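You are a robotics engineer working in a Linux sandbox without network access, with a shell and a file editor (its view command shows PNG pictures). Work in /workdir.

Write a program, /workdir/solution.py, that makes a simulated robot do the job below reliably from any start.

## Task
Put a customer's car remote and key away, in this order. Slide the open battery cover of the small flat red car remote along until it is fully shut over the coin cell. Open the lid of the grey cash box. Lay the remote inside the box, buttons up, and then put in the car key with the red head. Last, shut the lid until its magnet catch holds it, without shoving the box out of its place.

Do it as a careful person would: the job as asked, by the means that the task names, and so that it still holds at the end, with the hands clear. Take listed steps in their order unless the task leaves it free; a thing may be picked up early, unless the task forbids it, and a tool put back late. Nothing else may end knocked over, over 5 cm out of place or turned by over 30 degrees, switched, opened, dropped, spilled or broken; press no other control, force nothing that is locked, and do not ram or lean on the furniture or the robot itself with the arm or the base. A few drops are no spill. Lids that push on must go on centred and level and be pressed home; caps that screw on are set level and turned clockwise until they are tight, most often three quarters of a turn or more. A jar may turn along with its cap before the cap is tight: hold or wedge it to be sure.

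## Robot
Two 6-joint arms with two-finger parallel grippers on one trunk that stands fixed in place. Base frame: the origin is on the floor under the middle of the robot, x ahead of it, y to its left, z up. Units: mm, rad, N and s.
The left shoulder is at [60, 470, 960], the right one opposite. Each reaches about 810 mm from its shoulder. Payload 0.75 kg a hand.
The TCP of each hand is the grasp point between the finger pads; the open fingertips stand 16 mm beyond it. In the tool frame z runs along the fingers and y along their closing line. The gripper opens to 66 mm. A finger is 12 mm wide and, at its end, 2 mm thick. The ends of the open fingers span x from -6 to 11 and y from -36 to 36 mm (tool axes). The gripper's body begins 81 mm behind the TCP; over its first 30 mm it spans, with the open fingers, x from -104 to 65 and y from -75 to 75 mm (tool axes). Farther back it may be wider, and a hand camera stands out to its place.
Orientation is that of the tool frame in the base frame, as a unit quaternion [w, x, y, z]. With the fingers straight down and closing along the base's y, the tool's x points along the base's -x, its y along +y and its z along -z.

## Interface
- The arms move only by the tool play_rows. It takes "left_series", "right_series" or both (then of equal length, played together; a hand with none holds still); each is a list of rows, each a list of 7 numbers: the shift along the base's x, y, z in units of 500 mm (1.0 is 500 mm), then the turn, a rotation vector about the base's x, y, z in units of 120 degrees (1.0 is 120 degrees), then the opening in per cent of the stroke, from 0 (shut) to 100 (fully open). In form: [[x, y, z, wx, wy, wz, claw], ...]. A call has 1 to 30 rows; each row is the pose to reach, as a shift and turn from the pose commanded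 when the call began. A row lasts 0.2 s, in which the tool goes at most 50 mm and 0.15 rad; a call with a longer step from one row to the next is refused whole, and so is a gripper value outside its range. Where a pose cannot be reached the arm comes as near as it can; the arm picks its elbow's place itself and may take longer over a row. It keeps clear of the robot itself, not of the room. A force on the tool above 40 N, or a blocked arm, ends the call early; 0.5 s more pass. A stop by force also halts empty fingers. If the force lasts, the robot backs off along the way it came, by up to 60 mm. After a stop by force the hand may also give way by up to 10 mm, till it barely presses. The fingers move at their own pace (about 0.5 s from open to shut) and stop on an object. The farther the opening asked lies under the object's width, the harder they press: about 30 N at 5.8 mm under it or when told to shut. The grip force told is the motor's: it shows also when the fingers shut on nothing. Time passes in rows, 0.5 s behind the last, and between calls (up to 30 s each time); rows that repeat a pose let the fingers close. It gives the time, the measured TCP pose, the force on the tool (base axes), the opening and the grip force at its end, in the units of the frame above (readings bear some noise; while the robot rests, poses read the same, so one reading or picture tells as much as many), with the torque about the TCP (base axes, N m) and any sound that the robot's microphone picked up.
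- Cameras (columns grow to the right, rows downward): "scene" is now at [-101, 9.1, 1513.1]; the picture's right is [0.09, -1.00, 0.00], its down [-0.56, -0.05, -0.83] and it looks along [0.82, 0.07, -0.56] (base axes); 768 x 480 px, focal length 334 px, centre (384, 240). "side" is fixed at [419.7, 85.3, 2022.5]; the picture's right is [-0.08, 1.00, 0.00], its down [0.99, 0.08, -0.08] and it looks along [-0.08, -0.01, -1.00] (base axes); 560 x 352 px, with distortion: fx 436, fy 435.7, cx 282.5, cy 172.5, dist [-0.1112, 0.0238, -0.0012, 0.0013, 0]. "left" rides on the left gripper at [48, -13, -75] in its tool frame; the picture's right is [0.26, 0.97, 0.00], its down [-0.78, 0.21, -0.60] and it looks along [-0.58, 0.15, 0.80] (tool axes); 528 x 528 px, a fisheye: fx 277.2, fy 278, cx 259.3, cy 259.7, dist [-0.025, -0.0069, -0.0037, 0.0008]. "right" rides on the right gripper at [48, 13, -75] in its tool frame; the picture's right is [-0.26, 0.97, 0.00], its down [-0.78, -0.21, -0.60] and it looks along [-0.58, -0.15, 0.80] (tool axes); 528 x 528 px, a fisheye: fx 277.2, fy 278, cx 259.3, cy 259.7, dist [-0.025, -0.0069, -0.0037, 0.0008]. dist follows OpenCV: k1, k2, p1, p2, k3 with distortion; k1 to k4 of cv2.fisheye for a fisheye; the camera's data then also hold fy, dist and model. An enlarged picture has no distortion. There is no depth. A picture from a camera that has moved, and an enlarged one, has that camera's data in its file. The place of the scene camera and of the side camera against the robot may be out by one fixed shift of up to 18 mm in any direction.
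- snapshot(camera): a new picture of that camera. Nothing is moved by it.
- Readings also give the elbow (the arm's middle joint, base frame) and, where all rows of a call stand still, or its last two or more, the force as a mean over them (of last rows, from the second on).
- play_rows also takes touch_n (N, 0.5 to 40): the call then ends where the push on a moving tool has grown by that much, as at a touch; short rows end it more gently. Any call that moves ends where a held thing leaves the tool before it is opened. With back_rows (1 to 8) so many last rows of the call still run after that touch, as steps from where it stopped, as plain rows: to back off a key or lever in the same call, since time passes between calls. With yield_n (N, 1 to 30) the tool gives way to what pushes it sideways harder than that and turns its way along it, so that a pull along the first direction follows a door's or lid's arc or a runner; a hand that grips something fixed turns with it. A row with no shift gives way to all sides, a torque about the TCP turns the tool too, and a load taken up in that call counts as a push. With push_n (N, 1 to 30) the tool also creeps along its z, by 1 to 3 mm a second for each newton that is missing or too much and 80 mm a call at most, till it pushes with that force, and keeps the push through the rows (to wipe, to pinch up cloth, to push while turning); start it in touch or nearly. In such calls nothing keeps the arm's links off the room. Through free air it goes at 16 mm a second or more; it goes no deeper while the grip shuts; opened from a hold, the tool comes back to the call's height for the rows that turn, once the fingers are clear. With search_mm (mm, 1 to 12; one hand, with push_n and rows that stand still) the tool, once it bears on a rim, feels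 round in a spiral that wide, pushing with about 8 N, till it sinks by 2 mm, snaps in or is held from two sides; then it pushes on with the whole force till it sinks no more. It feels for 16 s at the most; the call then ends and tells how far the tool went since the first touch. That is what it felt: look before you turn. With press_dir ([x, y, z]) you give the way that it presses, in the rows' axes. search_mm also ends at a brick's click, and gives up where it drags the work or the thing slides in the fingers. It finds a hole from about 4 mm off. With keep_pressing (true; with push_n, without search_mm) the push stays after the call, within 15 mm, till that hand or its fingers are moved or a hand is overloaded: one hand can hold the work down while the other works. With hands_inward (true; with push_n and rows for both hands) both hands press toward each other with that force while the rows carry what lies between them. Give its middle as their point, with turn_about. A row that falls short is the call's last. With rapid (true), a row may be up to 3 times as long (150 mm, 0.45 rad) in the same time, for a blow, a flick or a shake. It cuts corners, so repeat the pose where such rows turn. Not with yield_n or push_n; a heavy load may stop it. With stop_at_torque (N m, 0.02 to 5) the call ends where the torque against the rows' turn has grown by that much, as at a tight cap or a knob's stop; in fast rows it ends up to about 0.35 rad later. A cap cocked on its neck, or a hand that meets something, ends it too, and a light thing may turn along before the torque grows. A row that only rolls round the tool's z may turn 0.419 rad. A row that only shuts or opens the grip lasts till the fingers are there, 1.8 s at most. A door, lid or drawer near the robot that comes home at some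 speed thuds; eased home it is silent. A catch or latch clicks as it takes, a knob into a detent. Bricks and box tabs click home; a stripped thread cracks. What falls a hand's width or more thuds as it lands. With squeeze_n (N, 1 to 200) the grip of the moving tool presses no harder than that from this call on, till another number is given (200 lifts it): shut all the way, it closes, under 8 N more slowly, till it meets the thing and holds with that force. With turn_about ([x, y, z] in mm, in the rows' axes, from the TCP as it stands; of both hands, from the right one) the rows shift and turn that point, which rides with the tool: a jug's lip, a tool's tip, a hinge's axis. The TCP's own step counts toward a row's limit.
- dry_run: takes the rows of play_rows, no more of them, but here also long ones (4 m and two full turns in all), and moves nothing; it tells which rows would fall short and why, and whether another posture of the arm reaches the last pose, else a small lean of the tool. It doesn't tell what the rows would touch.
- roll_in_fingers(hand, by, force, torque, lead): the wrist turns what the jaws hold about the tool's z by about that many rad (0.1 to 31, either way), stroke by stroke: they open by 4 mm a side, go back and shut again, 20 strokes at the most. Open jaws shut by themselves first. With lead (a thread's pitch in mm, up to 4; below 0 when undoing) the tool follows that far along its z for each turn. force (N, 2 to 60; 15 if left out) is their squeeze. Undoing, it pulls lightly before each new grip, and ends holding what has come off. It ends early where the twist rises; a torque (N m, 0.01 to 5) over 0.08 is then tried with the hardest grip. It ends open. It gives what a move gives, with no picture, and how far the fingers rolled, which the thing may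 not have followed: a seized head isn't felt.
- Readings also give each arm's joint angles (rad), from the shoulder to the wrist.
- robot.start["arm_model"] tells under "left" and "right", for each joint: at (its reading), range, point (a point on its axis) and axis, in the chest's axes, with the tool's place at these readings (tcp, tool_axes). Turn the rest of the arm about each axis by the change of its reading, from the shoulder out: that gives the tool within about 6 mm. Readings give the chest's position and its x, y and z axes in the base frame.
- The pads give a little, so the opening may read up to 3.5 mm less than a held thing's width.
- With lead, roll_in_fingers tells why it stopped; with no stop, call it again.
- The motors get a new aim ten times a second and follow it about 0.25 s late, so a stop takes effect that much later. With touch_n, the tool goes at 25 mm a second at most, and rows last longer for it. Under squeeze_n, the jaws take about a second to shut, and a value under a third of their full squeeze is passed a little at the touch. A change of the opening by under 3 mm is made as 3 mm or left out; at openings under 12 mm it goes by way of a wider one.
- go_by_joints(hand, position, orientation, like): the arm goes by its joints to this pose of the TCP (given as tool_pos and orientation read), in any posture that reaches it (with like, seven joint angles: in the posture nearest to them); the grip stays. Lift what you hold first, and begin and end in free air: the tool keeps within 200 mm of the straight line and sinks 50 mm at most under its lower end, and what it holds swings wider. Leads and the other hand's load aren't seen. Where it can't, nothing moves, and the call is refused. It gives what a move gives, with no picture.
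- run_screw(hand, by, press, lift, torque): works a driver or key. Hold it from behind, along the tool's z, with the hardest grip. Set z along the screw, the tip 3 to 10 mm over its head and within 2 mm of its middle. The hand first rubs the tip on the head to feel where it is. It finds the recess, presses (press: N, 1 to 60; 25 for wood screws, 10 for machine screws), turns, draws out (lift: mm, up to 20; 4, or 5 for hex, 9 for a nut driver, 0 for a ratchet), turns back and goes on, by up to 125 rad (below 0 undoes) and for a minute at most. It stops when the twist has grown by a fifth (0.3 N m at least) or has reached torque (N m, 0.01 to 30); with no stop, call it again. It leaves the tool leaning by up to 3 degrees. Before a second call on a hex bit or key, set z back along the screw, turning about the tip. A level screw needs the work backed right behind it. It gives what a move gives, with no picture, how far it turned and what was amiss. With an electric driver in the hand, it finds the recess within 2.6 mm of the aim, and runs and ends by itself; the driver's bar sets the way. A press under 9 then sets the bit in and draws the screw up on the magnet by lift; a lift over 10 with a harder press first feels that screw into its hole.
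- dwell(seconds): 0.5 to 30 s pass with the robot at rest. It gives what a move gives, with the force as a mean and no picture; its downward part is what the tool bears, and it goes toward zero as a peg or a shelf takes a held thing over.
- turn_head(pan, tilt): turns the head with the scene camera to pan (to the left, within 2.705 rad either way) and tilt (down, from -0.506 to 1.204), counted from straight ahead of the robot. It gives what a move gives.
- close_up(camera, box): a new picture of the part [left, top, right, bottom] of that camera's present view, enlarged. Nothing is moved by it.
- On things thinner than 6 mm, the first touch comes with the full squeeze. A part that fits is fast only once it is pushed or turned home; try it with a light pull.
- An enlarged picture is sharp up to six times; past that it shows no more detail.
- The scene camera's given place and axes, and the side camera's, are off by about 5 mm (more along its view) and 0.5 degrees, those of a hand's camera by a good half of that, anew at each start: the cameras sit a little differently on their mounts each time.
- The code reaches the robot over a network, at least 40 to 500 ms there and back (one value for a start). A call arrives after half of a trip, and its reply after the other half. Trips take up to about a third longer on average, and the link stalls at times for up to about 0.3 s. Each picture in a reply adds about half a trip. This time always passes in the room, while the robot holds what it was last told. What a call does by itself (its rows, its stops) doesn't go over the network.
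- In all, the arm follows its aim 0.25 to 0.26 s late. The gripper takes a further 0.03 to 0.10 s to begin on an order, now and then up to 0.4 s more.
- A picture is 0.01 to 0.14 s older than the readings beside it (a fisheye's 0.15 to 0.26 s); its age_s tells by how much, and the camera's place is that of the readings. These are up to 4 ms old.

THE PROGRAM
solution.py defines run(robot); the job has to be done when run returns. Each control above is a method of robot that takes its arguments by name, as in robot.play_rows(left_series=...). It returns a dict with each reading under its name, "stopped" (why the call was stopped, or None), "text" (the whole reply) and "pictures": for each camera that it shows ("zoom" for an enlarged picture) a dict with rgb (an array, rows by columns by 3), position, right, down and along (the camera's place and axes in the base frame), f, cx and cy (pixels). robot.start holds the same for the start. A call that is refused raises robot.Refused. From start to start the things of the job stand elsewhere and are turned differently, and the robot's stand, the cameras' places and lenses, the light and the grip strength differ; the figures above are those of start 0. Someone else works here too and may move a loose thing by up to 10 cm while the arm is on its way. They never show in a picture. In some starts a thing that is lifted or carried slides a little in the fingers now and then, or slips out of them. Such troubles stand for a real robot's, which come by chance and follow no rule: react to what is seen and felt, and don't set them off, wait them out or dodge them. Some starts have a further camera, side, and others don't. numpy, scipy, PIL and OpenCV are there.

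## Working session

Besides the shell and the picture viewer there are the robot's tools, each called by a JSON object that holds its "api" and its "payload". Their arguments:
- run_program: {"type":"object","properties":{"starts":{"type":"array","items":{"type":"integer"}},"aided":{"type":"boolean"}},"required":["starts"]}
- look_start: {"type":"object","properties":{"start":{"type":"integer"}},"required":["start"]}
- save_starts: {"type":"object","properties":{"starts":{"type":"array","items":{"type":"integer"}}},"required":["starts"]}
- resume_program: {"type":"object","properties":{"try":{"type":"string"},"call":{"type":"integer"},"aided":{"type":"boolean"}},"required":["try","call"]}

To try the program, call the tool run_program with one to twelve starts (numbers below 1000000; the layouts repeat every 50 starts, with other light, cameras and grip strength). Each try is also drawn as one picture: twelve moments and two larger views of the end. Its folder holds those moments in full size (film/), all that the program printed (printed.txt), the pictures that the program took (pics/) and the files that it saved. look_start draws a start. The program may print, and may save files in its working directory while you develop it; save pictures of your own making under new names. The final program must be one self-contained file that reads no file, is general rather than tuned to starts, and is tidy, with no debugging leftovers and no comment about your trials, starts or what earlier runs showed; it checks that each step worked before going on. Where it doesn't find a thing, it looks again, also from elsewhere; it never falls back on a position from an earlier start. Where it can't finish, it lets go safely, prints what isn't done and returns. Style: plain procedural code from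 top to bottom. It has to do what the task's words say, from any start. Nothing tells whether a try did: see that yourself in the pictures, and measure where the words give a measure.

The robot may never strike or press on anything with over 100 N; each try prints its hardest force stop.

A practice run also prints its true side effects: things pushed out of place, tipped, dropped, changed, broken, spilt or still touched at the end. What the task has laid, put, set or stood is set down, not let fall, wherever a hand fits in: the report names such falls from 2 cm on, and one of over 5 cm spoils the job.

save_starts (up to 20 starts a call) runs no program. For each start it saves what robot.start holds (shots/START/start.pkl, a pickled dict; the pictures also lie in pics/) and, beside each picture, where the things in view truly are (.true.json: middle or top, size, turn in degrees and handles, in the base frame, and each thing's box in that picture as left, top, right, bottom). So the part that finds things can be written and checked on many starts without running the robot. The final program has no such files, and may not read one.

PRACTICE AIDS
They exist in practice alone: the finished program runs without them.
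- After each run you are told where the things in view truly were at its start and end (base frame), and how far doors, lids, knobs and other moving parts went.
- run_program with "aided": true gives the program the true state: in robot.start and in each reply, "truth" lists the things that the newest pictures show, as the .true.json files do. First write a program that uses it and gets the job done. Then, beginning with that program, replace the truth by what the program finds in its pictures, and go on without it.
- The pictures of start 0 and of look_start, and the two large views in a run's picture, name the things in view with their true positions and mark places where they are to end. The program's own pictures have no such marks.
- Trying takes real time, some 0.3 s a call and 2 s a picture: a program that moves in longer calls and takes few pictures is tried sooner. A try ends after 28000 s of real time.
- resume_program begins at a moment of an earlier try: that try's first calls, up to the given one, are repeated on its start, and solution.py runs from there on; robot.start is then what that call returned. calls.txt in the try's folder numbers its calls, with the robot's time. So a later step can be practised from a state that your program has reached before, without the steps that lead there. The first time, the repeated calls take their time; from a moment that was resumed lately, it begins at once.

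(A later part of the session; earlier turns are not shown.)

```bash
cd /workdir; cat src/c_see.py src/d_find.py
```

```text
# ---------------------------------------------------------------- pictures

def project(picture, points):
    d = np.asarray(points, float) - picture["position"]
    x, y, z = d @ picture["right"], d @ picture["down"], d @ picture["along"]
    if picture.get("model") == "fisheye":
        r = np.hypot(x, y) + 1e-9
        angle = np.minimum(np.arctan2(r, z), 1.4)
        scale = angle * np.polyval([*picture["dist"][::-1], 1], angle ** 2) / r
    else:
        scale = 1 / np.maximum(z, 1)
    return np.stack([picture["cx"] + picture["f"] * x * scale,
                     picture["cy"] + picture.get("fy", picture["f"]) * y * scale], -1)


def sample(picture, image, points, outside=0.0):
    """Values of an image, which is laid out like the picture, where these points show."""
    u = project(picture, points) - 0.5
    return map_coordinates(image, [u[..., 1], u[..., 0]], order=1, cval=outside)


def blot(picture, corners):
    """Marks the part of a picture that a convex body hides."""
    points = (corners[:, None] + np.linspace(0, 1, 4)[:, None, None, None] * (corners - corners[:, None])).reshape(-1, 3)
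    points = points[(points - picture["position"]) @ picture["along"] > 5]
    if len(points):
        cv2.fillConvexPoly(picture["clear"], cv2.convexHull(project(picture, points).astype(np.int32)), 0)


def prepared(picture, camera):
    """Adds to a picture the colour measures that the searches use, and where the arms leave it clear."""
    picture = dict(picture, position=picture["position"] + (camera == "scene") * S.head_shift)
    r, g, b = gaussian_filter(picture["rgb"].astype(np.float32), (0.8, 0.8, 0)).transpose(2, 0, 1) + 8
    picture["red"] = r - (g + b) / 2
    picture["is_red"] = np.clip(((r - g - np.abs(g - b)) / r - 0.1) / 0.2, 0, 1)
    picture["light"] = np.log((r + g + b) / 3)
    picture["warm"] = gaussian_filter(np.log(r / (0.7 * g + 0.3 * b)), 0.6)
    picture["clear"] = np.ones(r.shape, np.float32)
    if picture.get("model") == "fisheye":
        rows, columns = np.indices(r.shape)
        picture["clear"][(np.hypot(columns - picture["cx"], rows - picture["cy"]) > 280) | (rows > 460)] = 0
    for hand in HANDS:
        tip, axes = read_pose(hand)
        if hand == camera:
            for side, (x0, x1, y1, z1, x2, x3, y2, z2) in itertools.product((1, -1), (
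                    (-6, 6, 3, 1, -18, 13, 19, -32), (-18, 13, 19, -32, -31, 31, 30, -70))):
                corners = vec(*itertools.product((x0, x1), (-1, y1), (z1,)), *itertools.product((x2, x3), (-1, y2), (z2,)))
                blot(picture, tip + ((corners + EY * read_width(hand) / 2) * [1, side, 1]) @ axes.T)
            continue
        middles, radii, _ = arm_balls(hand, read_joints(hand), read_width(hand))
        for middle, radius in zip(middles, radii + 16):
            if (middle - picture["position"]) @ picture["along"] > radius:
                size = 1.15 * radius * picture["f"] / norm(middle - picture["position"])
                cv2.circle(picture["clear"], tuple(int(v) for v in project(picture, middle)), int(size), 0, -1)
    return picture


def snapshot(camera):
    return prepared(S.robot.snapshot(camera=camera)["pictures"][camera], camera)


def enlarged(picture, camera, place, size):
    """A close-up of what lies within size mm of a place in the camera's present picture."""
    middle = project(picture, place)
    half = max(20, size * picture["f"] / norm(place - picture["position"]))
    limit = np.array(picture["rgb"].shape[1::-1])
    low = np.clip(middle - half, 0, limit - 40)
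    box = [int(v) for v in (*low, *np.clip(middle + half, low + 40, limit))]
    return prepared(S.robot.close_up(camera=camera, box=box)["pictures"]["zoom"], camera)


def find_fingertips(hand):
    """Where the fingertips lie in tool axes, as the hand's own camera shows them."""
    picture = S.robot.start["pictures"][hand]
    tcp, axes = read_pose(hand)
    image = gaussian_filter(picture["rgb"].astype(np.float32).mean(2), 0.7)
    corners = vec((-13.76, 2.38, -25), (-5, 0, 0), (5, 0, 0), (5, 1.66, 0), (7.64, 9.37, -15)) + EY * read_width(hand) / 2
    points, tangents = np.concatenate([line(a, b, 1.2) for a, b in zip(corners, corners[1:])], 1)
    side = np.repeat([1, -1], len(points))[:, None]
    points, tangents = np.vstack([points, points * [1, -1, 1]]), np.vstack([tangents, tangents * [1, -1, 1]])

    def shown(offset):
        return project(picture, tcp + (points + offset) @ axes.T)

    offset = vec(3, 0, 17.5)
    for reach in (30, 30, 20, 12, 6, 4, 3):
        u = shown(offset)
        normals = unit((shown(offset + 0.1 * tangents) - u)[:, ::-1] * [1, -1]) * side
        steps = np.arange(-reach, reach + 1.0)
        at = u[:, None] + steps[:, None] * normals[:, None] - 0.5
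        slope = np.gradient(map_coordinates(image, [at[..., 1], at[..., 0]], order=1), axis=1)
        index, strength = peaks(slope, 1.0)
        edges = u + (index - reach)[:, None] * normals
        offset = least_squares(lambda d: np.sum((shown(d) - edges) * normals, 1) * (strength > 6), offset,
                               loss="cauchy", f_scale=reach / 5).x
    return offset if norm(offset - vec(0, 0, 16)) < 12 else vec(0, 0, 16)


# ---------------------------------------------------------------- the shapes of the things

def ring(half_x, half_y, radius, z, x=0.0, y=0.0, n=5):
    """Points round a level rectangle with rounded corners."""
    a = np.linspace(0, np.pi / 2, n)
    quarter = np.column_stack([half_x - radius + radius * np.cos(a), half_y - radius + radius * np.sin(a), np.zeros(n)])
    return np.vstack([quarter * [i, j, 1] for i in (1, -1) for j in (1, -1)]) + [x, y, z]


def line(a, b, step):
    n = max(2, int(norm(b - a) / step))
    return a + (b - a) * (np.arange(n)[:, None] + 0.5) / n, np.tile(unit(b - a), (n, 1))


def bodies(name, lid):
    """A thing as convex bodies, each with 1 if it has the thing's colour and -1 if it stands out from it."""
    if name == "key":
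        return [(np.vstack([ring(18.5 - inset, 13 - inset, 7 - inset, z) for inset, z in ((2, 0), (0, 2), (0, 5), (2, 7))]), 1)]
    if name == "remote":
        case = np.vstack([ring(20, 40, 2, 1.6, n=2), ring(20, 40, 2, 11.4, n=2), ring(18, 38, 0, 0, n=2), ring(18, 38, 0, 13, n=2)])
        return [(case, 1)] + [(np.vstack([ring(r, r, r, z, x, -24, 9) for r, z in ((7.5, 13), (7.5, 17.2), (6.7, 18))]), -1)
                              for x in (9.5, -9.5)]
    tub, top = (np.vstack([ring(BOX_X - inset, BOX_Y - inset, 10, z) for inset, z in levels])
                for levels in (((7.5, 0), (0, 53)), ((0, 54), (2, 75), (8, 78.5), (20, LID_TOP))))
    return [(tub, 1), (on_lid(top, lid), 1)] if lid else [(np.vstack([tub, top]), 1)]


def flattened(eye, body, points):
    """Points on a picture plane that faces the body."""
    w = unit(body.mean(0) - eye)
    u = unit(np.cross(w, vec(0.3, 0.9, 0.1)))
    d = points - eye
    return (1000 * np.column_stack([d @ u, d @ np.cross(w, u)]) / np.maximum(d @ w, 1)[:, None]).astype(np.float32)


def outline(eye, body, step):
    """Points on the outline of a convex body as seen from eye, with tangents and outward normals."""
    a = body[cv2.convexHull(flattened(eye, body, body), returnPoints=False)[:, 0]]
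    sides = np.roll(a, -1, 0) - a
    lengths = norm(np.cross(sides, unit(body.mean(0) - eye))) + 1e-9
    ends = np.r_[0, np.cumsum(lengths)]
    along = np.arange(step / 2, ends[-1], step)
    k = np.searchsorted(ends, along) - 1
    points, tangents = a[k] + sides[k] * ((along - ends[k]) / lengths[k])[:, None], unit(sides[k])
    normals = unit(np.cross(tangents, points - eye))
    return points, tangents, normals * np.sign(np.sum(normals * (points - body.mean(0)), 1))[:, None]


def beside(eye, body, points, margin):
    """Which of the points show outside a convex body's outline."""
    hull = cv2.convexHull(flattened(eye, body, body))
    limit = -1000 * margin / norm(body.mean(0) - eye)
    return np.array([cv2.pointPolygonTest(hull, (float(x), float(y)), True) < limit for x, y in flattened(eye, body, points)], bool)


def facing_lock(eye):
    return norm(eye - LOCK) < 260 and unit(eye - LOCK)[1] < -0.3


def edges_of(name, eye, lid):
    """Edges to be seen from eye: points, tangents, normals, the measure that shows them, how, and if they are the lid's.

    With 1 the measure falls along the normal, with -1 it rises, with 2 it does either, and 0 is a dark line.
    """
    parts = bodies(name, lid)
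    if name != "box":
        return [(*outline(eye, body, 1.5), "red", sign, False) for body, sign in parts]
    found = []
    for number, (body, _) in enumerate(parts):
        edge = np.array(outline(eye, body, 4))
        if lid:
            edge = edge[:, beside(eye, parts[1 - number][0], edge[0], 3)]
        found.append((*edge, "warm", 1, number == 1))
    if lid:
        found.append((*found[1][:3], "light", 2, True))
    elif facing_lock(eye):
        out = about(1, np.arange(-30, 211, 10) * DEG)[..., 0]
        found += [(LOCK + LOCK_RADIUS * out, np.cross(EY, out), out, measure, 2, False) for measure in ("light", "warm")]
    for out, along, depth, half in ((EX, EY, BOX_X, 72), (-EX, EY, BOX_X, 72), (EY, EX, BOX_Y, 112), (-EY, EX, BOX_Y, 112)):
        for inset, z, lifts in ((0.3, RIM, False), (2, 75, True)) if not lid else ((0.3, RIM, False), (0.3, RIM + 1, True)):
            middle, swung = out * (depth - inset) + z * UP, about(0, -lid * lifts)
            points, tangents = line(middle - half * along, middle + half * along, 3 / max(norm(np.cross(along, unit(eye - middle))), 0.2))
            apart = (HINGE[1] - points[:, 1]) * lid > 8
            points, tangents = on_lid(points, lid * lifts), tangents @ swung.T
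            view = unit(eye - points)
            normals, facing = unit(np.cross(view, np.cross(swung[:, 2], view))), view @ swung @ out > 0.3
            if not lid:
                seen, kind = facing & ((view[:, 2] > 0.15) if lifts else (np.abs(points[:, 0]) > 40)), -lifts
            elif lid < 45 * DEG:
                seen, kind = facing & apart, -1 if lifts else 1
            else:
                seen, kind = (facing if lifts else beside(eye, parts[1][0], points, 3)) & apart, 2
            found.append((points[seen], tangents[seen], normals[seen], "light", kind, lifts))
    return found


# ---------------------------------------------------------------- finding the things

def peaks(profiles, weight):
    """Place and height of the highest peak in each row."""
    j = np.argmax((profiles * weight)[:, 1:-1], 1) + 1
    a, b, c = (profiles[np.arange(len(j)), j + k] for k in (-1, 0, 1))
    return j + np.clip(0.5 * (a - c) / np.minimum(a - 2 * b + c, -1e-9), -1, 1), b


def match_edge(picture, place, axes, edge, reach):
    """Looks for an edge within reach mm of where it should show. Gives the points that were found,
    their pixels, their normals scaled to mm, which are the lid's, and how many points were in view."""
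    points, tangents, normals, measure, kind, lifts = edge
    world = points @ axes.T + place
    u = project(picture, world)
    across = unit((project(picture, world + 0.1 * tangents @ axes.T) - u)[:, ::-1] * [1, -1])
    scale = 10 * np.sum(across * (project(picture, world + 0.1 * normals @ axes.T) - u), 1)
    across, scale = across * np.sign(scale)[:, None], np.abs(scale) + 1e-6
    span = (np.clip(reach * scale, 1, 60) + 2)[:, None]
    steps = np.arange(-int(span.max()), int(span.max()) + 1.0)
    at = (u[:, None] + steps[:, None] * across[:, None] - 0.5).transpose(2, 0, 1)[::-1]
    values = map_coordinates(picture[measure], at, order=1, mode="nearest")
    clear = map_coordinates(picture["clear"], at, order=0) > 0
    slope = np.gradient(values, axis=1)
    response = {1: -slope, -1: slope, 2: np.abs(slope), 0: gaussian_filter1d(values, 1.2, 1, order=2, mode="nearest")}[kind]
    index, strength = peaks(response * clear, np.exp(-0.5 * (steps / span) ** 2) * (np.abs(steps) < span))
    seen = clear[:, len(steps) // 2]
    good = seen & (strength > 0.3 * np.percentile(strength[seen], 80) + 1e-6) if seen.any() else seen
    pixels = u + (index + steps[0])[:, None] * across
    return points[good], pixels[good], (across / np.minimum(scale, 3)[:, None])[good], np.full(good.sum(), lifts), seen.sum()


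def fit(picture, name, place, axes, reaches, spread, pivot, lid=0.0):
    """Fits a thing's edges to a picture. Spread tells how far it may shift and turn about the pivot.

    Gives its pose, the share of its edges in view that were found in place, and the angle of a lid that is ajar.
    """
    def posed(change):
        rotation = turn(change[3:6])
        return pivot + rotation @ (place - pivot) + change[:3], rotation @ axes

    def misses(change):
        p, a = posed(change)
        return np.sum((project(picture, on_lid(points, (lid + change[6] - angle) * lifts) @ a.T + p) - pixels) * normals, 1)

    change, spread = np.zeros(7), np.r_[spread, 0.06 if 0 < lid < LID_STOP else 1e-6]
    for reach in reaches:
        (p, a), angle = posed(change), lid and max(lid + change[6], 2 * DEG)
        found = [match_edge(picture, p, a, edge, reach)
                 for edge in edges_of(name, (picture["position"] - p) @ a, angle) if len(edge[0])]
        points, pixels, normals, lifts = (np.concatenate([part[i] for part in found]) for i in range(4))
        for _ in range(4):
            miss = misses(change)
            slope = np.column_stack([(misses(change + 1e-4 * d) - miss) / 1e-4 for d in np.eye(7)])
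            weight = 1 / (reach ** 2 / 4 + 4 * miss ** 2)
            change -= np.linalg.solve(slope.T @ (slope * weight[:, None]) + np.diag(spread ** -2),
                                      slope.T @ (weight * miss) + change / spread ** 2)
    quality = np.sum(np.abs(misses(change)) < 0.7 * reaches[-1]) / max(40, sum(part[4] for part in found))
    return (*posed(change), quality, lid + change[6])


def search(picture, name, middle, half, lid=0.0, yaws=np.arange(0, 360, 10) * DEG):
    """The upright pose within half (x, y) of middle in which a thing's colour best fills its outline, and a score."""
    cell, level, border, size = (4.0, 45.0, 4, 65) if name == "box" else (1.5, HEIGHT[name], 4, 42)
    counts = (np.asarray(half) / cell).astype(int) + size
    grid = np.stack(np.meshgrid(np.arange(-counts[0], counts[0] + 1), np.arange(-counts[1], counts[1] + 1), [0]), -1)
    points = middle + cell * grid[:, :, 0] + level * UP
    clear = sample(picture, picture["clear"], points)
    if name == "box":
        warm = sample(picture, picture["warm"], points)
        warm -= np.percentile(warm[clear > 0.5], 25) if np.any(clear > 0.5) else 0
        colour = np.clip(np.minimum(warm - 0.06, 0.55 - warm) / 0.1, 0, 1)
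    else:
        colour = sample(picture, picture["is_red"], points)
        if name == "key" and "remote" in S.things:
            place, axes = S.things["remote"]
            colour[np.all(np.abs((points - place) @ axes)[..., :2] < (24, 44), -1)] = 0

    def share(mask):
        filled, seen = (cv2.matchTemplate(image.astype(np.float32), mask, cv2.TM_CCORR) for image in (colour * clear, clear))
        return (filled + 0.04 * mask.sum()) / (seen + 0.1 * mask.sum() + 1e-6)

    eye, best = picture["position"] - middle, (-np.inf, None, None)
    for yaw in yaws:
        masks = {sign: np.zeros((2 * size + 1, 2 * size + 1), np.float32) for sign in (1, -1)}
        for body, sign in bodies(name, lid):
            rays = body @ about(2, yaw).T - eye
            flat = eye[:2] + rays[:, :2] * (level - eye[2]) / np.minimum(rays[:, 2:], -20)
            cv2.fillConvexPoly(masks[sign], cv2.convexHull(np.round(flat / cell + size).astype(np.int32)), 1)
        around = cv2.dilate(masks[1], np.ones((3, 3)), iterations=border) - masks[1]
        within = masks[1] if name == "box" else masks[1] - cv2.erode(masks[1], np.ones((3, 3)), iterations=border)
        score = share(within * (1 - masks[-1])) - share(around)
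        if masks[-1].any():
            score = score * (1 - 0.25 * share(masks[-1]))
        row, column = np.unravel_index(np.argmax(score), score.shape)
        if score[row, column] > best[0]:
            best = (score[row, column], points[row + size, column + size] - level * UP, about(2, yaw))
    return best[1], best[2], best[0]


def shades(picture, place, axes, points):
    world = place + points @ axes.T
    return np.stack([sample(picture, picture["light"], world), 3 * sample(picture, picture["warm"], world)], -1)


def stands_out(picture, place, axes, points, reference):
    """How much these points of a thing differ in shade from the reference points."""
    if sample(picture, picture["clear"], place + np.vstack([points, reference]) @ axes.T).mean() < 0.9:
        return 0.0
    plain = np.median(shades(picture, place, axes, reference), 0)
    return np.mean(norm(shades(picture, place, axes, points) - plain)) - np.mean(norm(shades(picture, place, axes, reference) - plain))


def frontness(picture, place, axes):
    """Above 0 if the shut box's -y wall bears the tab and the lock, below 0 if it bears the hinges."""
    eye = (picture["position"] - place) @ axes

    def feature(spans, plain, heights):
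        best = 0.0
        for y, z in heights:
            points, reference = (vec(*[(side * x, y, z) for a, b in xs for x in range(a, b, 2) for side in (1, -1)])
                                 for xs in (spans, plain))
            if eye[1] < -BOX_Y - 0.15 * eye[2] or beside(eye, bodies("box", 0)[0][0], points, 0.5).all():
                best = max(best, stands_out(picture, place, axes, points, reference))
        return best

    wall = ((39, 47), (95, 109))
    tab = feature(((0, 30),), wall, ((-88, 57), (-90, 60), (-87, 63)))
    lock = feature(((0, 8),), ((18, 34),), ((-84, 28), (-84, 33), (-84, 38)))
    return max(tab, lock) - feature(((55, 85),), wall, ((-87, 52), (-88, 55), (-86, 57)))


def lock_offset(picture, place, axes):
    """How far along the front wall the round lock shows from where it should. None if it isn't seen."""
    x, z = combinations(np.arange(-45, 46), np.arange(-6, 7))
    out = about(1, np.arange(0, 360, 15) * DEG)[..., 0]
    inner, outer = (LOCK + np.column_stack([x, 0 * x, z])[:, None] + (LOCK_RADIUS + more) * out for more in (-2, 2))
    clear = np.minimum(*(sample(picture, picture["clear"], place + ring @ axes.T) for ring in (inner, outer))) > 0.9
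    contrast = np.minimum(norm(shades(picture, place, axes, inner) - shades(picture, place, axes, outer)), 0.2)
    score = np.sum(contrast * clear, 1) / (clear.sum(1) + 3)
    return x[np.argmax(score)] if score.max() > 0.135 else None


def bladeness(picture, place, axes):
    """How plainly a blade runs from the key's head along its x."""
    blade, left, right = (line(vec(24, y, 3.5), vec(54, y, 3.5), 1)[0] for y in (0, 10, -10))
    return min(stands_out(picture, place, axes, blade, side) for side in (left, right))


# ---------------------------------------------------------------- looking for the things

def the_right_way(picture, name, place, axes):
    """Of a pose and its half turn, the one with the box's tab or the key's blade on the proper side."""
    measure = frontness if name == "box" else bladeness
    return max((axes, axes @ about(2, np.pi)), key=lambda a: measure(picture, place, a))


def find(picture, camera, name):
    """Looks for a thing all over the bench and notes its pose. False if the picture doesn't show it."""
    known = name == "box" and name in S.things
    if known:
        yaws = yaw_of(S.things[name][1]) + np.arange(-30, 31, 5) * DEG
        place, axes, score, lid = max(((*search(picture, name, S.things[name][0], (110, 110), lid, yaws), lid)
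                                       for lid in (0.0, LID_STOP)), key=lambda found: found[2])
    else:
        place, lid = search(picture, name, vec(490, 80, BENCH), (230, 500))[0], 0.0
        place, axes, score = search(picture, name, place, (30, 30))
    if score < 0.4:
        return False
    close = enlarged(picture, camera, place + (50 * UP if name == "box" else 0), 220 if name == "box" else 75)
    reaches = (12, 8, 6, 4, 3) if name == "box" else (4, 3, 2, 2)
    place, axes, quality, _ = fit(close, name, place, axes, reaches, vec(20, 20, 3, 0.01, 0.01, 0.2), place, lid)
    if quality < 0.45:
        return False
    if name != "remote" and not known:
        axes = the_right_way(close, name, place, axes)
    S.things[name] = (vec(*place[:2], BENCH), about(2, yaw_of(axes)))
    if name == "box":
        S.lid = lid
    return True


def survey(names):
    """Finds things with the head's camera, or failing that with those of the hands from several places."""
    for hand in HANDS:
        go_home(hand)
    missing = list(names)
    for camera, spot in (("scene", None), ("left", None), ("right", None), ("left", (380, 200)), ("right", (380, -200))):
        if spot:
            travel(camera, joints_for(camera, vec(*spot, BENCH + 290), tool_axes(vec(0.3, 0, -1), EY)), STROKE)
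        picture = snapshot(camera)
        if camera == "scene":
            S.view = picture
        missing = [name for name in missing if not find(picture, camera, name)]
        if spot:
            go_home(camera)
        if not missing:
            return
    raise Stuck("the " + " and the ".join(missing) + " can't be seen")


def best_fit(picture, place, axes, spread, tip, lid):
    """Fits the box from many poses scattered round the one given, and then round the best that were found."""
    def rank(found):
        rotation = found[1] @ axes.T
        change = np.r_[found[0] - tip - rotation @ (place - tip), rotvec_of(rotation)]
        return 0.006 * np.sum((change / spread) ** 2) - found[2]

    fits = [fit(picture, "box", place, axes, (14, 10, 7, 5, 3, 2), spread, tip, lid)]
    for count, parents, scatter, reaches in ((24, 0, 1.0, (12, 8, 5, 3, 2)), (12, 4, 0.6, (7, 5, 3, 2)), (6, 2, 0.3, (4, 3, 2, 2))):
        seeds = fits[:parents] or [(place, axes, 0, lid)]
        for (p, a, _, angle), change in zip(itertools.cycle(seeds), scatter * spread * S.chance.normal(size=(count, 6))):
            p, a = tip + turn(change[3:]) @ (p - tip) + change[:3], turn(change[3:]) @ a
            fits.append(fit(picture, "box", p, a, reaches, spread, tip, angle if 0 < lid < LID_STOP else lid))
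        fits.sort(key=rank)
    return fits[0]


def sight(hand, name, within=0, lid=0.0):
    """Corrects the frame that a hand works in by its own camera, and gives the picture.

    The thing is sought within so many mm, or else taken to be nearly in place. None if it isn't there.
    """
    picture, tip, tilt = snapshot(hand), read_tip(hand), S.tilt[hand]
    place, axes = S.frame[hand]
    spread = vec(12, 12, 8, 0.05, 0.05, 0.07) if within else vec(5, 5, 3, 0.025, 0.025, 0.04)
    if within > 35 or within and name != "box":
        turns = np.arange(-20, 21, 5) if name == "box" else np.arange(0, 360, 10)
        place, axes, score = search(picture, name, place, (within, within), lid, yaw_of(axes) + turns * DEG)
        if score < 0.3:
            return None
    place, axes = tip + tilt @ (place - tip), tilt @ axes
    if name == "box":
        place, axes, quality, picture["lid"] = best_fit(picture, place, axes, spread, tip, lid)
    else:
        place, axes, quality, _ = fit(picture, name, place, axes, (6, 4, 3, 2, 1, 1), spread, tip)
    picture["pose"], picture["quality"] = (place, axes), quality
    if quality < 0.4:
        return None
    if name == "box" and not lid and facing_lock((picture["position"] - place) @ axes):
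        offset = lock_offset(picture, place, axes)
        if offset is not None:
            place, axes = fit(picture, name, place + offset * axes[:, 0], axes, (4, 3, 2, 2), spread, tip)[:2]
    if name == "key" and within:
        axes = the_right_way(picture, name, place, axes)
    S.tilt[hand] = tilt = turn(np.cross(UP, axes[:, 2]))
    S.frame[hand] = (tip + (place - tip) @ tilt, about(2, yaw_of(tilt.T @ axes)))
    return picture


def arrive(hand, name, tip, axes, width, lid=0.0):
    """Brings a hand to a pose near a thing and sights it. False if it is gone from where it was."""
    if not approach(hand, name, tip, axes, width) or sight(hand, name, 30 if name == "box" else 50, lid) is None:
        return False
    return abs(yaw_of(S.things[name][1].T @ S.frame[hand][1])) < 20 * DEG


def align_head_camera():
    """Each hand looks down at the box, which shows how far the head's camera is out against the arms."""
    survey(("box",))
    place, axes = S.things["box"]
    shifts = []
    for hand in HANDS:
        onward = unit((place - SHOULDER[hand]) * (1, 1, 0))
        back = max(50, norm((place - SHOULDER[hand])[:2]) - 530)
        pose = tool_axes(0.55 * onward - UP, np.cross(UP, onward))
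        approach(hand, "box", (200 * UP - back * onward) @ axes, axes.T @ pose, STROKE)
        if sight(hand, "box", 50) is not None:
            shifts.append((S.frame[hand][0] - place) * (1, 1, 0))
        go_home(hand)
    if shifts:
        S.head_shift = np.mean(shifts, 0)
    S.box_home = (place + S.head_shift, axes)
```

```bash
cd /workdir; cat src/e_1move.py src/e_2cover.py
```

```text
# ---------------------------------------------------------------- ways of handling a thing

def ways_at(point, axes, width, cost):
    """Ways of setting the fingertips on a point of a thing, one for each of the axes.

    The fingertips' lowest corner comes to the point; away is the direction in which the hand comes and goes.
    """
    return SimpleNamespace(tips=point + np.clip(axes[:, 2:, 0] * 40, -5, 5) * axes[..., 0], axes=axes, width=width,
                           away=UP - axes[..., 2] * (0.4, 0.4, 0), cost=cost)


def grips(name):
    """Ways to grip a thing across its width, or the box by the handle on its lid."""
    flip, lean = combinations((1, -1), np.arange(-45, 46, 7.5) * DEG)
    axes = tool_axes(-UP, flip[:, None] * (EX if name == "remote" else EY)) @ about(1, lean)
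    return ways_at((1 + LID_TOP * (name == "box")) * UP, axes, WIDTH[name] + 16, lean ** 2)


def presses(name):
    """Ways to press on a thing's top with shut fingers."""
    swing, lean, roll = combinations(np.arange(0, 360, 30) * DEG, vec(5, 25, 42) * DEG, np.arange(0, 360, 90) * DEG)
    axes = about(2, swing) @ about(1, lean) @ tool_axes(-UP, EY) @ about(2, roll)
    return ways_at(vec(0, -55, LID_TOP) if name == "box" else HEIGHT[name] * UP, axes, 0, lean ** 2)


def pinches():
    """Ways to pinch the battery cover along the remote, with the finger at the remote's end a little lower."""
    flip, lean = combinations((1, -1), np.arange(-40, 41, 10) * DEG)
    axes = about(1, lean) @ about(0, -7 * DEG) @ tool_axes(-UP, flip[:, None] * EY)
    return ways_at(vec(0, 22, 10), axes, 50, 3 * lean ** 2)


def way_costs(name, ways, places, turns, lid):
    """The cost of each hand, pose of a thing and way of handling it."""
    path = ways.tips[:, None] + vec(0, 40, CARRY)[:, None] * ways.away[:, None]
    tips = places[:, None, None] + apply(turns[:, None, None], path)
    axes = turns[:, None, None] @ ways.axes[:, None]
    obstacles = blocks(lid, without=(name,))
    return np.array([path_cost(hand, joints_for(hand, tips, axes), ways.width, obstacles, touching=20) + ways.cost
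                     for hand in HANDS])


def cheapest(ways, cost, places, turns):
    """The plan with the least of these costs by hand, pose and way."""
    side, pose, way = np.unravel_index(np.argmin(varied(cost)), cost.shape)
    return SimpleNamespace(cost=cost[side, pose, way], hand=HANDS[side], tip=ways.tips[way], axes=ways.axes[way],
                           away=ways.away[way], place=places[pose], turn=turns[pose])


def present_pose(name):
    return S.things[name][0][None], S.things[name][1][None]


def footprint(name, places, turns, wider=0):
    middle, half = BLOCK[name]
    spread = vec(*itertools.product(np.linspace(-1, 1, 5), np.linspace(-1, 1, 5), (0,)))
    return places[:, None] + apply(turns[:, None], middle + spread * (vec(*half) + wider))


def room_for(name, places, turns):
    return gap_to(footprint(name, places, turns), blocks(without=(name,))).min(1)


def bare(name, places, turns):
    """In which of these poses a thing would lie on bare bench, as the head's camera shows it."""
    points = footprint(name, places, turns, 14)
    warm = sample(S.view, S.view["warm"], points)
    bench = np.median(sample(S.view, S.view["warm"], vec(*itertools.product(range(330, 450, 20), range(-450, 450, 20), (BENCH,)))))
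    known = gap_to(points, blocks()[1:]) < 22
    return (np.mean((np.abs(warm - bench) > 0.12) & ~known, 1) < 0.1) & (points[..., 0].min(1) > BENCH_FRONT)


# ---------------------------------------------------------------- dragging and carrying

def press_on(name, plan, force):
    hand = plan.hand
    if not arrive(hand, name, plan.tip + 95 * plan.away, plan.axes, STROKE):
        return False
    move(hand, [(plan.tip + 30 * plan.away, plan.axes, 0)], 10, hold=2)
    sight(hand, name)
    move(hand, [(plan.tip + 8 * UP, plan.axes, 0)], 6)
    return move(hand, [(plan.tip - 2 * UP, plan.axes, 0)], 3, -force * UP)


def drag(name, plan):
    """Slides a thing over the bench under the shut fingertips."""
    hand, (place, axes) = plan.hand, S.things[name]
    by = (plan.place - place) @ axes
    if not press_on(name, plan, 5):
        return False
    move(hand, [(in_frame(hand)[0] + by, plan.axes, 0)], 3, 1.3 * unit(by) - 5 * UP)
    stay(hand, 0, 3)
    return shift(hand, 60 * plan.away, 10)


def holds(hand, name):
    return abs(read_width(hand) - WIDTH[name] + 1) < 5


def take_hold(name, plan):
    """Lowers the fingertips round a thing till they touch down, and grips it."""
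    hand, tip, axes, away = plan.hand, plan.tip, plan.axes, plan.away
    wide = min(WIDTH[name] + 22, STROKE)
    if not arrive(hand, name, tip + 95 * away, axes, STROKE):
        return False
    move(hand, [(tip + 35 * away, axes, wide)], 12)
    if sight(hand, name) is None and name != "box":
        return False
    move(hand, [(tip + 10 * UP, axes, wide)], 6)
    move(hand, [(tip - 3 * UP, axes, wide)], 3, -2 * UP)
    stay(hand, wide, 1, -1 * UP)
    stay(hand, max(WIDTH[name] - 10, 0), 6, -1 * UP)
    return holds(hand, name)


def move_box(place, axes):
    """Takes some of the shut box's weight by its handle, and slides it to a pose."""
    ways, (start, start_axes) = grips("box"), S.things["box"]
    cost = way_costs("box", ways, np.array([start, place]), np.array([start_axes, axes]), 0.0).sum(1, keepdims=True)
    plan = cheapest(ways, cost, place[None], axes[None])
    hand, by, turned = plan.hand, (place - start) @ start_axes, start_axes.T @ axes
    if take_hold("box", plan):
        tip, tool = in_frame(hand)
        goal = aim = by + turned @ tip
        for _ in range(3):
            move(hand, [(aim, turned @ tool, 0)], 3, 5 * UP + 2.5 * unit(goal - in_frame(hand)[0]), turn_step=0.03)
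            missed = (goal - in_frame(hand)[0]) * (1, 1, 0)
            if norm(missed) < 3:
                break
            aim = aim + 0.7 * missed
        stay(hand, 0, 2)
    let_go()
    survey(("box",))


def carry(name, plan):
    """Picks a thing up, carries it and sets it down by touch. True if it is then seen in its new place."""
    hand, tip, axes, away = plan.hand, plan.tip, plan.axes, plan.away
    if not take_hold(name, plan):
        return False
    tight = S.command[hand][2]
    offset = S.frame[hand][0] - S.things.pop(name)[0]
    points = footprint(name, np.zeros((1, 3)), np.eye(3)[None])[0, ::2]
    S.load[hand] = np.column_stack([(points - tip) @ axes, np.full(len(points), HEIGHT[name] / 2 + 4)])
    move(hand, [(tip + 15 * UP, axes, tight), (tip + CARRY * away, axes, tight)], 10, NO_FORCE)
    box_place, box_axes = S.things["box"]
    place, turned = (plan.place - box_place) @ box_axes, box_axes.T @ plan.turn
    tip, axes, away = place + turned @ tip, turned @ axes, turned @ away
    if not holds(hand, name) or not approach(hand, "box", tip + CARRY * away, axes, tight) or not holds(hand, name):
        return False
    if place[2] < 1 or sight(hand, "box", 40, S.lid) is None:
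        S.frame[hand] = (box_place + offset, box_axes)
    move(hand, [(tip + 65 * away, axes, tight), (tip + 14 * away, axes, tight)], 8, NO_FORCE)
    move(hand, [(tip - 5 * UP, axes, tight)], 3, -3 * UP)
    stay(hand, WIDTH[name] + 14, 5, -1 * UP)
    S.load[hand] = NO_LOAD
    shift(hand, 70 * away, 10)
    seen_place, seen_axes = S.frame[hand]
    S.frame[hand] = (seen_place + seen_axes @ place, seen_axes @ turned)
    if sight(hand, name, 25) is None:
        return False
    at = box_place + box_axes @ ((S.frame[hand][0] - seen_place) @ seen_axes)
    S.things[name] = (vec(*at[:2], plan.place[2]), box_axes @ seen_axes.T @ S.frame[hand][1])
    return True


def spare_poses(name):
    """Poses to which a thing may be carried on its way: along the bench's front, or on the shut lid."""
    x, y, yaw = combinations((340, 380), np.arange(-400, 401, 40), np.arange(0, 360, 30) * DEG)
    places, turns = np.column_stack([x, y, BENCH + 0 * x]), about(2, yaw)
    box_place, box_axes = S.things["box"]
    outside = np.any(np.abs((places - box_place) @ box_axes)[:, :2] > (BOX_X, BOX_Y), 1)
    free = outside & (room_for(name, places, turns) > 20) & bare(name, places, turns)
    if S.lid:
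        return places[free], turns[free]
    x, y, yaw = combinations((-45, 0, 45), (-42, 42), (0, np.pi))
    return (np.vstack([places[free], box_place + np.column_stack([x, y, LID_TOP + 0 * x]) @ box_axes.T]),
            np.vstack([turns[free], box_axes @ about(2, yaw + (name == "remote") * np.pi / 2)]))


def dragged_poses(name):
    """The thing's present pose, and those to which it could be dragged from there."""
    place, axes = S.things[name]
    way, far = combinations(np.arange(0, 360, 30) * DEG, (30, 55, 80))
    by, turns = far[:, None] * about(2, way)[..., 0], np.tile(axes, (len(way), 1, 1))
    least = min(room_for(name, *present_pose(name))[0], 10)
    free = np.all([(room_for(name, place + k * by, turns) > least - 1) & bare(name, place + k * by, turns) for k in (0.3, 0.6, 1)], 0)
    free &= place[2] < BENCH + 1
    return np.vstack([place, place + by[free]]), np.vstack([axes[None], turns[free]])


def plan_detour(name, onward):
    """The first move (drag or carry, and its plan) that brings a thing to a much better place, or None.

    Onward gives the cost of what is to be done with the thing for any of its poses.
    """
    if S.things[name][0][2] < BENCH + 1 and onward(*present_pose(name))[0] < 1.5 * DETOUR:
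        return None
    near = dragged_poses(name)
    places, turns = (np.vstack(pair) for pair in zip(near, spare_poses(name)))
    value = onward(places, turns) + 1000 * (places[:, 2] > BENCH + 1)
    stay_put = value[0]
    gripped = way_costs(name, grips(name), places, turns, S.lid)
    for _ in range(2):
        value = np.minimum(value, DETOUR + (gripped + (gripped + value[:, None]).min(1, keepdims=True)).min((0, 2)))
    value += 0.004 * norm(places - places[0])
    value[0] = np.inf
    pressed = way_costs(name, presses(name), *near, S.lid)
    moves = ((carry, cheapest(grips(name), gripped[:, :1] + gripped + value[:, None], places, turns)),
             (drag, cheapest(presses(name), pressed[:, :1] + pressed + value[:len(near[0]), None], *near)))
    action, plan = min(moves, key=lambda pair: pair[1].cost)
    return (action, plan) if plan.cost + DETOUR < stay_put else None


def put_within_reach(name, onward):
    """Moves a thing out of a place where it is cramped or too far from the hand that needs it."""
    for _ in range(5):
        detour = plan_detour(name, onward)
        if detour is None:
            return
        action, plan = detour
        done = action(name, plan)
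        if not done:
            let_go()
        survey(("box",) if done and action is carry else ("box", name))


# ---------------------------------------------------------------- the battery cover

def cover_gap(hand, picture):
    """How many mm the cover stands open, told by where its three ribs and its edges lie."""
    return S.cover_gap(hand, picture)


def shut_cover():
    """Slides the cover up to its detent with a fingertip, then pinches it home against the remote's end."""
    survey(("box", "remote", "key"))
    put_within_reach("remote", lambda *poses: way_costs("remote", pinches(), *poses, 0.0).min((0, 2)))
    plan = cheapest(pinches(), way_costs("remote", pinches(), *present_pose("remote"), 0.0), *present_pose("remote"))
    hand = plan.hand

    def pose(y, z, width):
        return plan.tip + vec(0, y - 22, z - 10) + max(z - 25, 0) * (plan.away - UP), plan.axes, width

    if not arrive(hand, "remote", *pose(10, 105, STROKE)):
        return False
    for _ in range(5):
        move(hand, [pose(15, 55, STROKE)], 12)
        picture = sight(hand, "remote", 25)
        if picture is None:
            return False
        gap = cover_gap(hand, picture)
        if gap < 1.5:
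            shift(hand, 40 * plan.away, 15)
            return True
        if gap > 8:
            move(hand, [pose(24 - gap, 30, 0)], 6, hold=3)
            if sight(hand, "remote") is None:
                return False
            move(hand, [pose(24 - gap, 20, 0)], 4)
            move(hand, [pose(24 - gap, 15, 0)], 2, -5 * UP)
            move(hand, [pose(23, 15, 0)], 3, -5 * UP)
        else:
            move(hand, [pose(22, 28, 50)], 6)
            if sight(hand, "remote") is None:
                return False
            move(hand, [pose(22, 17, 50)], 4)
            move(hand, [pose(22, 10, 50)], 2, -4 * UP)
            stay(hand, 50, 1, -5 * UP)
            stay(hand, 22, 8, -5 * UP)
            stay(hand, 46, 3)
        shift(hand, 25 * UP, 8)
    return False
```

```bash
cd /workdir; cat src/e_3lid.py src/e_4stow.py src/e_5job.py
```

```text
# ---------------------------------------------------------------- the lid

def under_tab(tab, back, z, angle=0.0):
    """The pose with the lower fingertip at the wall under the tab, or so far back from there."""
    away = -tab.axes[..., 2] * (1, 1, 0) - 0.4 * EY
    return on_lid(vec(0, -BOX_Y + 2, z), angle) + tab.offset + back * away, tab.axes, 60


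def plan_tab(hand):
    """The best ways to put a fingertip under the lid's tab, each with its joint angles and its cost."""
    x, yaw, pitch, roll, flip = combinations((-25, 25), np.arange(-70, 71, 10) * DEG, vec(12, 20, 28) * DEG, (0, -0.35), (1, -1))
    axes = about(2, yaw) @ about(0, -pitch) @ about(1, roll * np.sin(yaw)) @ tool_axes(EY, flip[:, None] * UP)
    offset = x[:, None] * EX + 30 * flip[:, None] * axes[..., 1] - np.clip(40 * axes[:, 1:2, 0], -5, 5) * axes[..., 0]
    tabs = SimpleNamespace(axes=axes, offset=offset)
    tips = [under_tab(tabs, *at)[0] for at in ((32, 100), (20, 44), (2, 44), (2, TAB_Z, AJAR))]
    q = joints_at(hand, "box", np.stack(tips, 1), axes[:, None])
    cost = path_cost(hand, q[:, :3], 60, blocks(), touching=96) + strain(q[:, 3]) / 2
    cost = varied(cost + 0.1 * (roll == 0) + yaw ** 4 + 8 * (pitch - 12 * DEG))
    best = [i for side in (-1, 1) for i in np.argsort(cost + 1000 * (x * side < 0))[:4]]
    return [SimpleNamespace(x=x[i], axes=axes[i], offset=offset[i], q=q[i], cost=cost[i]) for i in sorted(best, key=cost.item)]


def plan_hold(hand, tab):
    """The best way to hold the box down while the other hand lifts the tab.

    The shut fingers slant toward an end wall, rolled so that one corner of their tip can catch in the seam.
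    """
    side, y, lean, flip = combinations((1, -1), (-60, -35), np.arange(-40, 41, 10) * DEG, (1, -1))
    out, slant = side[:, None] * EX, 29 * DEG
    along = -np.cos(slant) * (np.cos(lean)[:, None] * UP + np.sin(lean)[:, None] * np.cross(UP, out)) - np.sin(slant) * out
    axes = tool_axes(along, flip[:, None] * np.cross(out, along)) @ about(2, np.where(lean < 0, 12, -12) * DEG)
    point = BOX_X * out + y[:, None] * EY - 5 * flip[:, None] * axes[..., 0]
    q = joints_at(hand, "box", np.stack([point + 135 * UP, point + 10 * out + 68 * UP, point + 50 * UP], 1), axes[:, None])
    cost = path_cost(hand, q, 0, blocks(), touching=96)
    for other in tab.q[[0, 1, 3]]:
        cost += crowding(clearance(hand, q[:, 2], 0, [], other)) / 2
    lift = np.arange(4.0, 20)[:, None]
    load = BOX_WEIGHT + HOLD_FORCE - lift
    upright = (np.abs(HOLD_FORCE * BOX_X * side - lift * tab.x) < 117 * load) & (HOLD_FORCE * y + 88 * lift < 76 * load)
    cost = varied(cost + 0.6 * np.sum(~upright, 0) + 3 * lean ** 2 + 2 * (flip < 0))
    best = np.argmin(cost)
    return SimpleNamespace(point=point[best], out=out[best], axes=axes[best], cost=cost[best])


def astride(way, angle, width, depth=CAGE_DEPTH, below=0.0):
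    """The pose with the fingers astride the lid's side edge, the lower one so far below its skirt."""
    side, flip, radius, yaw_shut, pitch_shut, yaw_open, pitch_open = way
    share = angle / LID_STOP
    yaw, pitch = yaw_shut + (yaw_open - yaw_shut) * share, pitch_shut + (pitch_open - pitch_shut) * share
    along = np.stack([-side * np.cos(yaw) * np.cos(pitch), np.sin(yaw) * np.cos(pitch), -np.sin(pitch)], -1)
    axes = tool_axes(along, np.multiply.outer(flip, UP))
    edge = np.stack([side * BOX_X, HINGE[1] - radius, HINGE[2] - below + 0 * side], -1)
    tip = edge + along * depth / np.abs(along[..., :1]) + np.asarray(flip * width / 2)[..., None] * axes[..., 1]
    return on_lid(tip, angle), about(0, -angle) @ axes, width


def plan_swing(hand, tab=None):
    """The best way to take the lid's side edge between the fingers through its whole swing, and its cost.

    Without a hand at the tab it is for shutting, which ends on a finger that slopes down enough to shed the lid.
    """
    yaws, pitches = vec(-30, 0, 30) * DEG, vec(-20, 0, 20) * DEG
    ways = combinations((1, -1), (1, -1), (110, 140), yaws, (vec(5, 25) if tab else vec(28)) * DEG, yaws, pitches)
    poses = [astride(ways, 6 * DEG, STROKE, -50), astride(ways, 6 * DEG, STROKE, 5)]
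    poses += [astride(ways, angle * DEG, STROKE) for angle in (20, 40, 60, 80, 105)] + [astride(ways, LID_STOP, STROKE, -50)]
    poses += [(poses[-1][0] + 70 * UP, poses[-1][1])]
    q = joints_at(hand, "box", np.stack([pose[0] for pose in poses], 1), np.stack([pose[1] for pose in poses], 1))
    cost = path_cost(hand, q, STROKE, blocks(without=("box",))) + np.sum(ways[3:] ** 2, 0) + 0.01 * (140 - ways[2])
    if tab:
        cost += crowding(clearance(hand, q[:, :3], STROKE, [], tab.q[3]).min(-1))
    cost = varied(cost)
    return ways[:, np.argmin(cost)], cost.min()


def plan_opening():
    """Which hand holds the box and then swings the lid, and the ways of all three."""
    best = None
    for hand in HANDS:
        for tab in plan_tab(OTHER[hand]):
            if best is None or tab.cost < best[0]:
                hold, (swing, cost) = plan_hold(hand, tab), plan_swing(hand, tab)
                if best is None or tab.cost + hold.cost + cost < best[0]:
                    best = (tab.cost + hold.cost + cost, hand, hold, tab, swing)
    return best


def better_box_pose():
    """If the hands can't get at the lid, a pose near the box's own place in which they can. Else None."""
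    present, attempt, (home, home_axes) = S.things["box"], S.attempt, S.box_home
    S.attempt = 0
    best, least = None, plan_opening()[0] - DETOUR / 2
    for (far, way), yaw in itertools.product(((0, 0), (30, -50), (30, 0), (30, 50)), (0, 12, -12, 24, -24)):
        if best is None and least < DETOUR:
            break
        S.things["box"] = (home - far * about(2, way * DEG)[:, 0], about(2, yaw * DEG) @ home_axes)
        if all(room_for(name, *present_pose(name))[0] > 6 for name in BLOCK):
            cost = plan_opening()[0] + 0.03 * far + 0.03 * abs(yaw)
            if cost < least:
                best, least = S.things["box"], cost
    S.things["box"], S.attempt = present, attempt
    return best


def hold_box(hand, hold):
    """Slides a fingertip down the lid's wall till it catches in the seam, and presses on the rim there."""
    def pose(out, z):
        return hold.point + out * hold.out + z * UP, hold.axes, 0

    if not arrive(hand, "box", *pose(0, 135)):
        return False
    move(hand, [pose(12, 95)], 12)
    for deeper in (0, 2, 4):
        move(hand, [pose(10, 72)], 12)
        sight(hand, "box")
        move(hand, [pose(-1 - deeper, 67)], 3, -1 * hold.out)
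        move(hand, [pose(-4 - deeper, 45)], 2, -2 * hold.out)
        tip = in_frame(hand)[0]
        move(hand, [(tip - 2 * hold.out, hold.axes, 0)], 0.4, -7 * hold.out - HOLD_FORCE * UP)
        if in_frame(hand)[0][2] > tip[2] - 10:
            return True
        shift(hand, 14 * hold.out + 10 * UP, 5)
    return False


def break_catch(hand, tab):
    """Lifts the tab with a fingertip, briskly so that the magnet lets go before the box tips, and holds the lid ajar."""
    def height():
        return (in_frame(hand)[0] - tab.offset)[2]

    if not arrive(hand, "box", *under_tab(tab, 32, 100)):
        return False
    move(hand, [under_tab(tab, 22, 46)], 12)
    sight(hand, "box")
    move(hand, [under_tab(tab, 12, 42), under_tab(tab, 0, 42)], 4, 2 * EY)
    for force in (17, 20, 24):
        if not stay(hand, 60, 2, force * UP + 2 * EY):
            return False
        if height() > TAB_Z + 16:
            return move(hand, [under_tab(tab, 0, TAB_Z, AJAR)], 5, EY + 3 * UP)
    return False


def seen_ajar(picture):
    """The lid's angle if the picture shows a dark gap under it, else 0."""
    if picture is None:
        return 0.0
    place, axes = picture["pose"]
    side = np.sign((picture["position"] - place) @ axes[:, 0])
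    edge = line(vec(side * BOX_X, -70, RIM), vec(side * BOX_X, 0, RIM), 3)[0]
    gap, wall = (place + points @ axes.T for points in (on_lid(edge, 0.5 * picture["lid"]), edge - 6 * UP))
    clear = np.minimum(*(sample(picture, picture["clear"], points) for points in (gap, wall))) > 0.9
    darker = sample(picture, picture["light"], wall) - sample(picture, picture["light"], gap)
    return picture["lid"] if clear.sum() < 3 or np.median(darker[clear]) > 0.07 else 0.0


def swing_lid(hand, way, start, end):
    """Swings the lid between the fingers, which close in on it while it is upright."""
    widths = ((40 * DEG, 70 * DEG), (STROKE, 48))
    return move(hand, [astride(way, a, np.interp(a, *widths)) for a in np.linspace(start, end, 12)], 8, NO_FORCE)


def open_lid():
    """One hand holds the box down and the other frees the lid; then the first swings it open."""
    survey(("box", "remote", "key"))
    if S.lid:
        return True
    for _ in range(3):
        for name in ("remote", "key"):
            put_within_reach(name, stowing_cost(name))
        pose = better_box_pose()
        if pose is None:
            break
        move_box(*pose)
    _, hand, hold, tab, way = plan_opening()
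    lifter, angle = OTHER[hand], 0.0
    if not hold_box(hand, hold):
        return False
    if break_catch(lifter, tab):
        stay(hand, 0, 3)
        shift(hand, 25 * hold.out + 30 * UP, 8)
        S.lid = AJAR
        tip, axes, _ = astride(way, AJAR, STROKE, -50)
        if arrive(hand, "box", tip + 50 * UP, axes, STROKE, AJAR):
            move(hand, [astride(way, AJAR, STROKE, -28, 7)], 12)
            angle = seen_ajar(sight(hand, "box", 0, AJAR))
    if angle < 9 * DEG:
        if read_tip(lifter)[2] < BENCH + 150:
            shift(lifter, min(0, 50 - (in_frame(lifter)[0] - tab.offset)[2]) * UP, 3)
        S.lid = 0.0
        return False
    move(hand, [astride(way, angle, STROKE, -10, 7), astride(way, angle, STROKE, below=7)], 5, NO_FORCE)
    move(hand, [astride(way, angle + 5 * DEG, STROKE)], 4, 3 * UP)
    shift(lifter, -50 * tab.axes[:, 2], 10)
    swing_lid(hand, way, angle + 5 * DEG, 100 * DEG)
    move(hand, [astride(way, LID_STOP, STROKE, below=18)], 5, NO_FORCE)
    move(hand, [astride(way, LID_STOP, STROKE, -50, 18)], 10, NO_FORCE)
    S.lid = LID_STOP
    shift(lifter, 60 * UP, 20)
    survey(("box",))
    return S.lid > 0


def shut_lid():
    """Swings the lid down on a finger till that rests on the rim, and draws the finger out for the catch to take it."""
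    survey(("box",))
    if S.lid:
        (way, _), hand = min(((plan_swing(hand), hand) for hand in HANDS), key=lambda plan: plan[0][1])
        tip, axes, _ = astride(way, LID_STOP, STROKE, -50, 18)
        if not arrive(hand, "box", tip + 70 * UP, axes, STROKE, LID_STOP):
            return False
        move(hand, [(tip, axes, STROKE)], 12)
        sight(hand, "box", 0, LID_STOP)
        move(hand, [astride(way, LID_STOP, STROKE, -20, 18), astride(way, LID_STOP, STROKE, below=18)], 8)
        swing_lid(hand, way, 98 * DEG, 22 * DEG)
        S.heard = ""
        tip, axes, _ = astride(way, AJAR, STROKE)
        move(hand, [(tip, axes, STROKE)], 4, 2 * UP)
        move(hand, [(tip + 85 * way[0] * EX, axes, STROKE)], 14, 2 * UP)
        survey(("box",))
        if S.lid or "click" in S.heard:
            return not S.lid
    pose = present_pose("box")
    plan = cheapest(presses("box"), way_costs("box", presses("box"), *pose, 0.0), *pose)
    pressed = press_on("box", plan, 14)
    let_go()
    return pressed


# ---------------------------------------------------------------- into the box

def poses_in_box(name):
    """Poses of a thing on the box's floor, and the cost of each hand, pose and grip for setting it down."""
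    x, y, yaw = combinations(np.arange(-80, 81, 20), np.arange(-40, 41, 20), np.arange(0, 360, 20) * DEG)
    place, axes = S.things["box"]
    places, turns = place + np.column_stack([x, y, FLOOR + 0 * x]) @ axes.T, axes @ about(2, yaw)
    room = room_for(name, places, turns)
    places, turns, room = places[room > 10], turns[room > 10], room[room > 10]
    cost = way_costs(name, grips(name), places, turns, LID_STOP) + 0.1 * np.maximum(25 - room, 0)[:, None]
    if name == "remote":
        key_places, key_turns, key_cost = poses_in_box("key")
        key_cost = key_cost.min((0, 2))
        points = np.concatenate([footprint("key", key_places, key_turns),
                                 key_places[:, None] + apply(key_turns[:, None], vec((0, 30, 5), (0, -30, 5)))], 1)
        middle, half = BLOCK[name]
        for i, (p, a) in enumerate(zip(places, turns)):
            apart = gap_to(points, [(p + a @ middle, a, half)]).min(1) > 14
            cost[:, i] += np.min(key_cost + 200 * ~apart) - key_cost.min()
    return places, turns, cost


def stowing_cost(name):
    """A function that gives, for any poses of a thing, the cost of bringing it into the open box."""
    setting_down = poses_in_box(name)[2].min(1, keepdims=True)
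    return lambda *poses: (way_costs(name, grips(name), *poses, LID_STOP) + setting_down).min((0, 2))


def stow(name):
    survey(("box", name))
    put_within_reach(name, stowing_cost(name))
    places, turns, cost = poses_in_box(name)
    return carry(name, cheapest(grips(name), cost + way_costs(name, grips(name), *present_pose(name), LID_STOP), places, turns))


# ---------------------------------------------------------------- the job

def set_up(robot):
    S.robot, S.reply, S.things, S.lid, S.heard, S.attempt = robot, robot.start, {}, 0.0, "", 0
    S.head_shift = np.zeros(3)
    S.chance = np.random.default_rng(0)
    S.tip = {hand: np.zeros(3) for hand in HANDS}
    S.command = {hand: (*read_pose(hand), read_width(hand)) for hand in HANDS}
    S.tip = {hand: find_fingertips(hand) for hand in HANDS}
    S.force = {hand: NO_FORCE for hand in HANDS}
    S.load = {hand: NO_LOAD for hand in HANDS}
    S.tilt = {hand: np.eye(3) for hand in HANDS}
    S.frame = {hand: (np.zeros(3), np.eye(3)) for hand in HANDS}
    S.lag = {hand: (np.column_stack([(0, 10, 12, 0, 0, 0), (4, 19, 10, 5, 7, 4)]) / 1000,
                    np.tile(np.diag([6e-3, 4e-3]) ** 2, (6, 1, 1))) for hand in HANDS}
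    S.reply = robot.turn_head(pan=0.1, tilt=0.8)


def let_go():
    """Opens the fingers and draws the hands back from whatever they are at."""
    for hand in HANDS:
        S.load[hand] = NO_LOAD
        if read_tip(hand)[2] < BENCH + 230:
            stay(hand, max(S.command[hand][2], min(read_width(hand) + 14, STROKE)), 3)
            along = in_frame(hand)[1][:, 2]
            shift(hand, -50 * along if along[2] > -0.6 else 70 * UP - 10 * along, 10)


def box_in_place():
    (place, axes), (home, home_axes) = S.things["box"], S.box_home
    return norm(place - home) < 9 and abs(yaw_of(home_axes.T @ axes)) < 4 * DEG


def leave_box_in_place():
    """Slides the shut box back if it has shifted."""
    survey(("box",))
    if not box_in_place():
        move_box(*S.box_home)
    return box_in_place()


STEPS = (("shutting the battery cover", shut_cover), ("opening the box", open_lid),
         ("laying the remote in the box", lambda: stow("remote")), ("putting the key in the box", lambda: stow("key")),
         ("shutting the box", shut_lid), ("leaving the box in its place", leave_box_in_place))


def run(robot):
    set_up(robot)
    for number, (_, step) in enumerate(STEPS):
        try:
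            if number == 0:
                align_head_camera()
            for S.attempt in range(5):
                if step():
                    break
                let_go()
            else:
                raise Stuck("five attempts failed")
        except (Stuck, robot.Refused) as trouble:
            print(f"Not done: {', '.join(what for what, _ in STEPS[number:])} ({trouble}).")
            break
    for hand in HANDS:
        go_home(hand)
```

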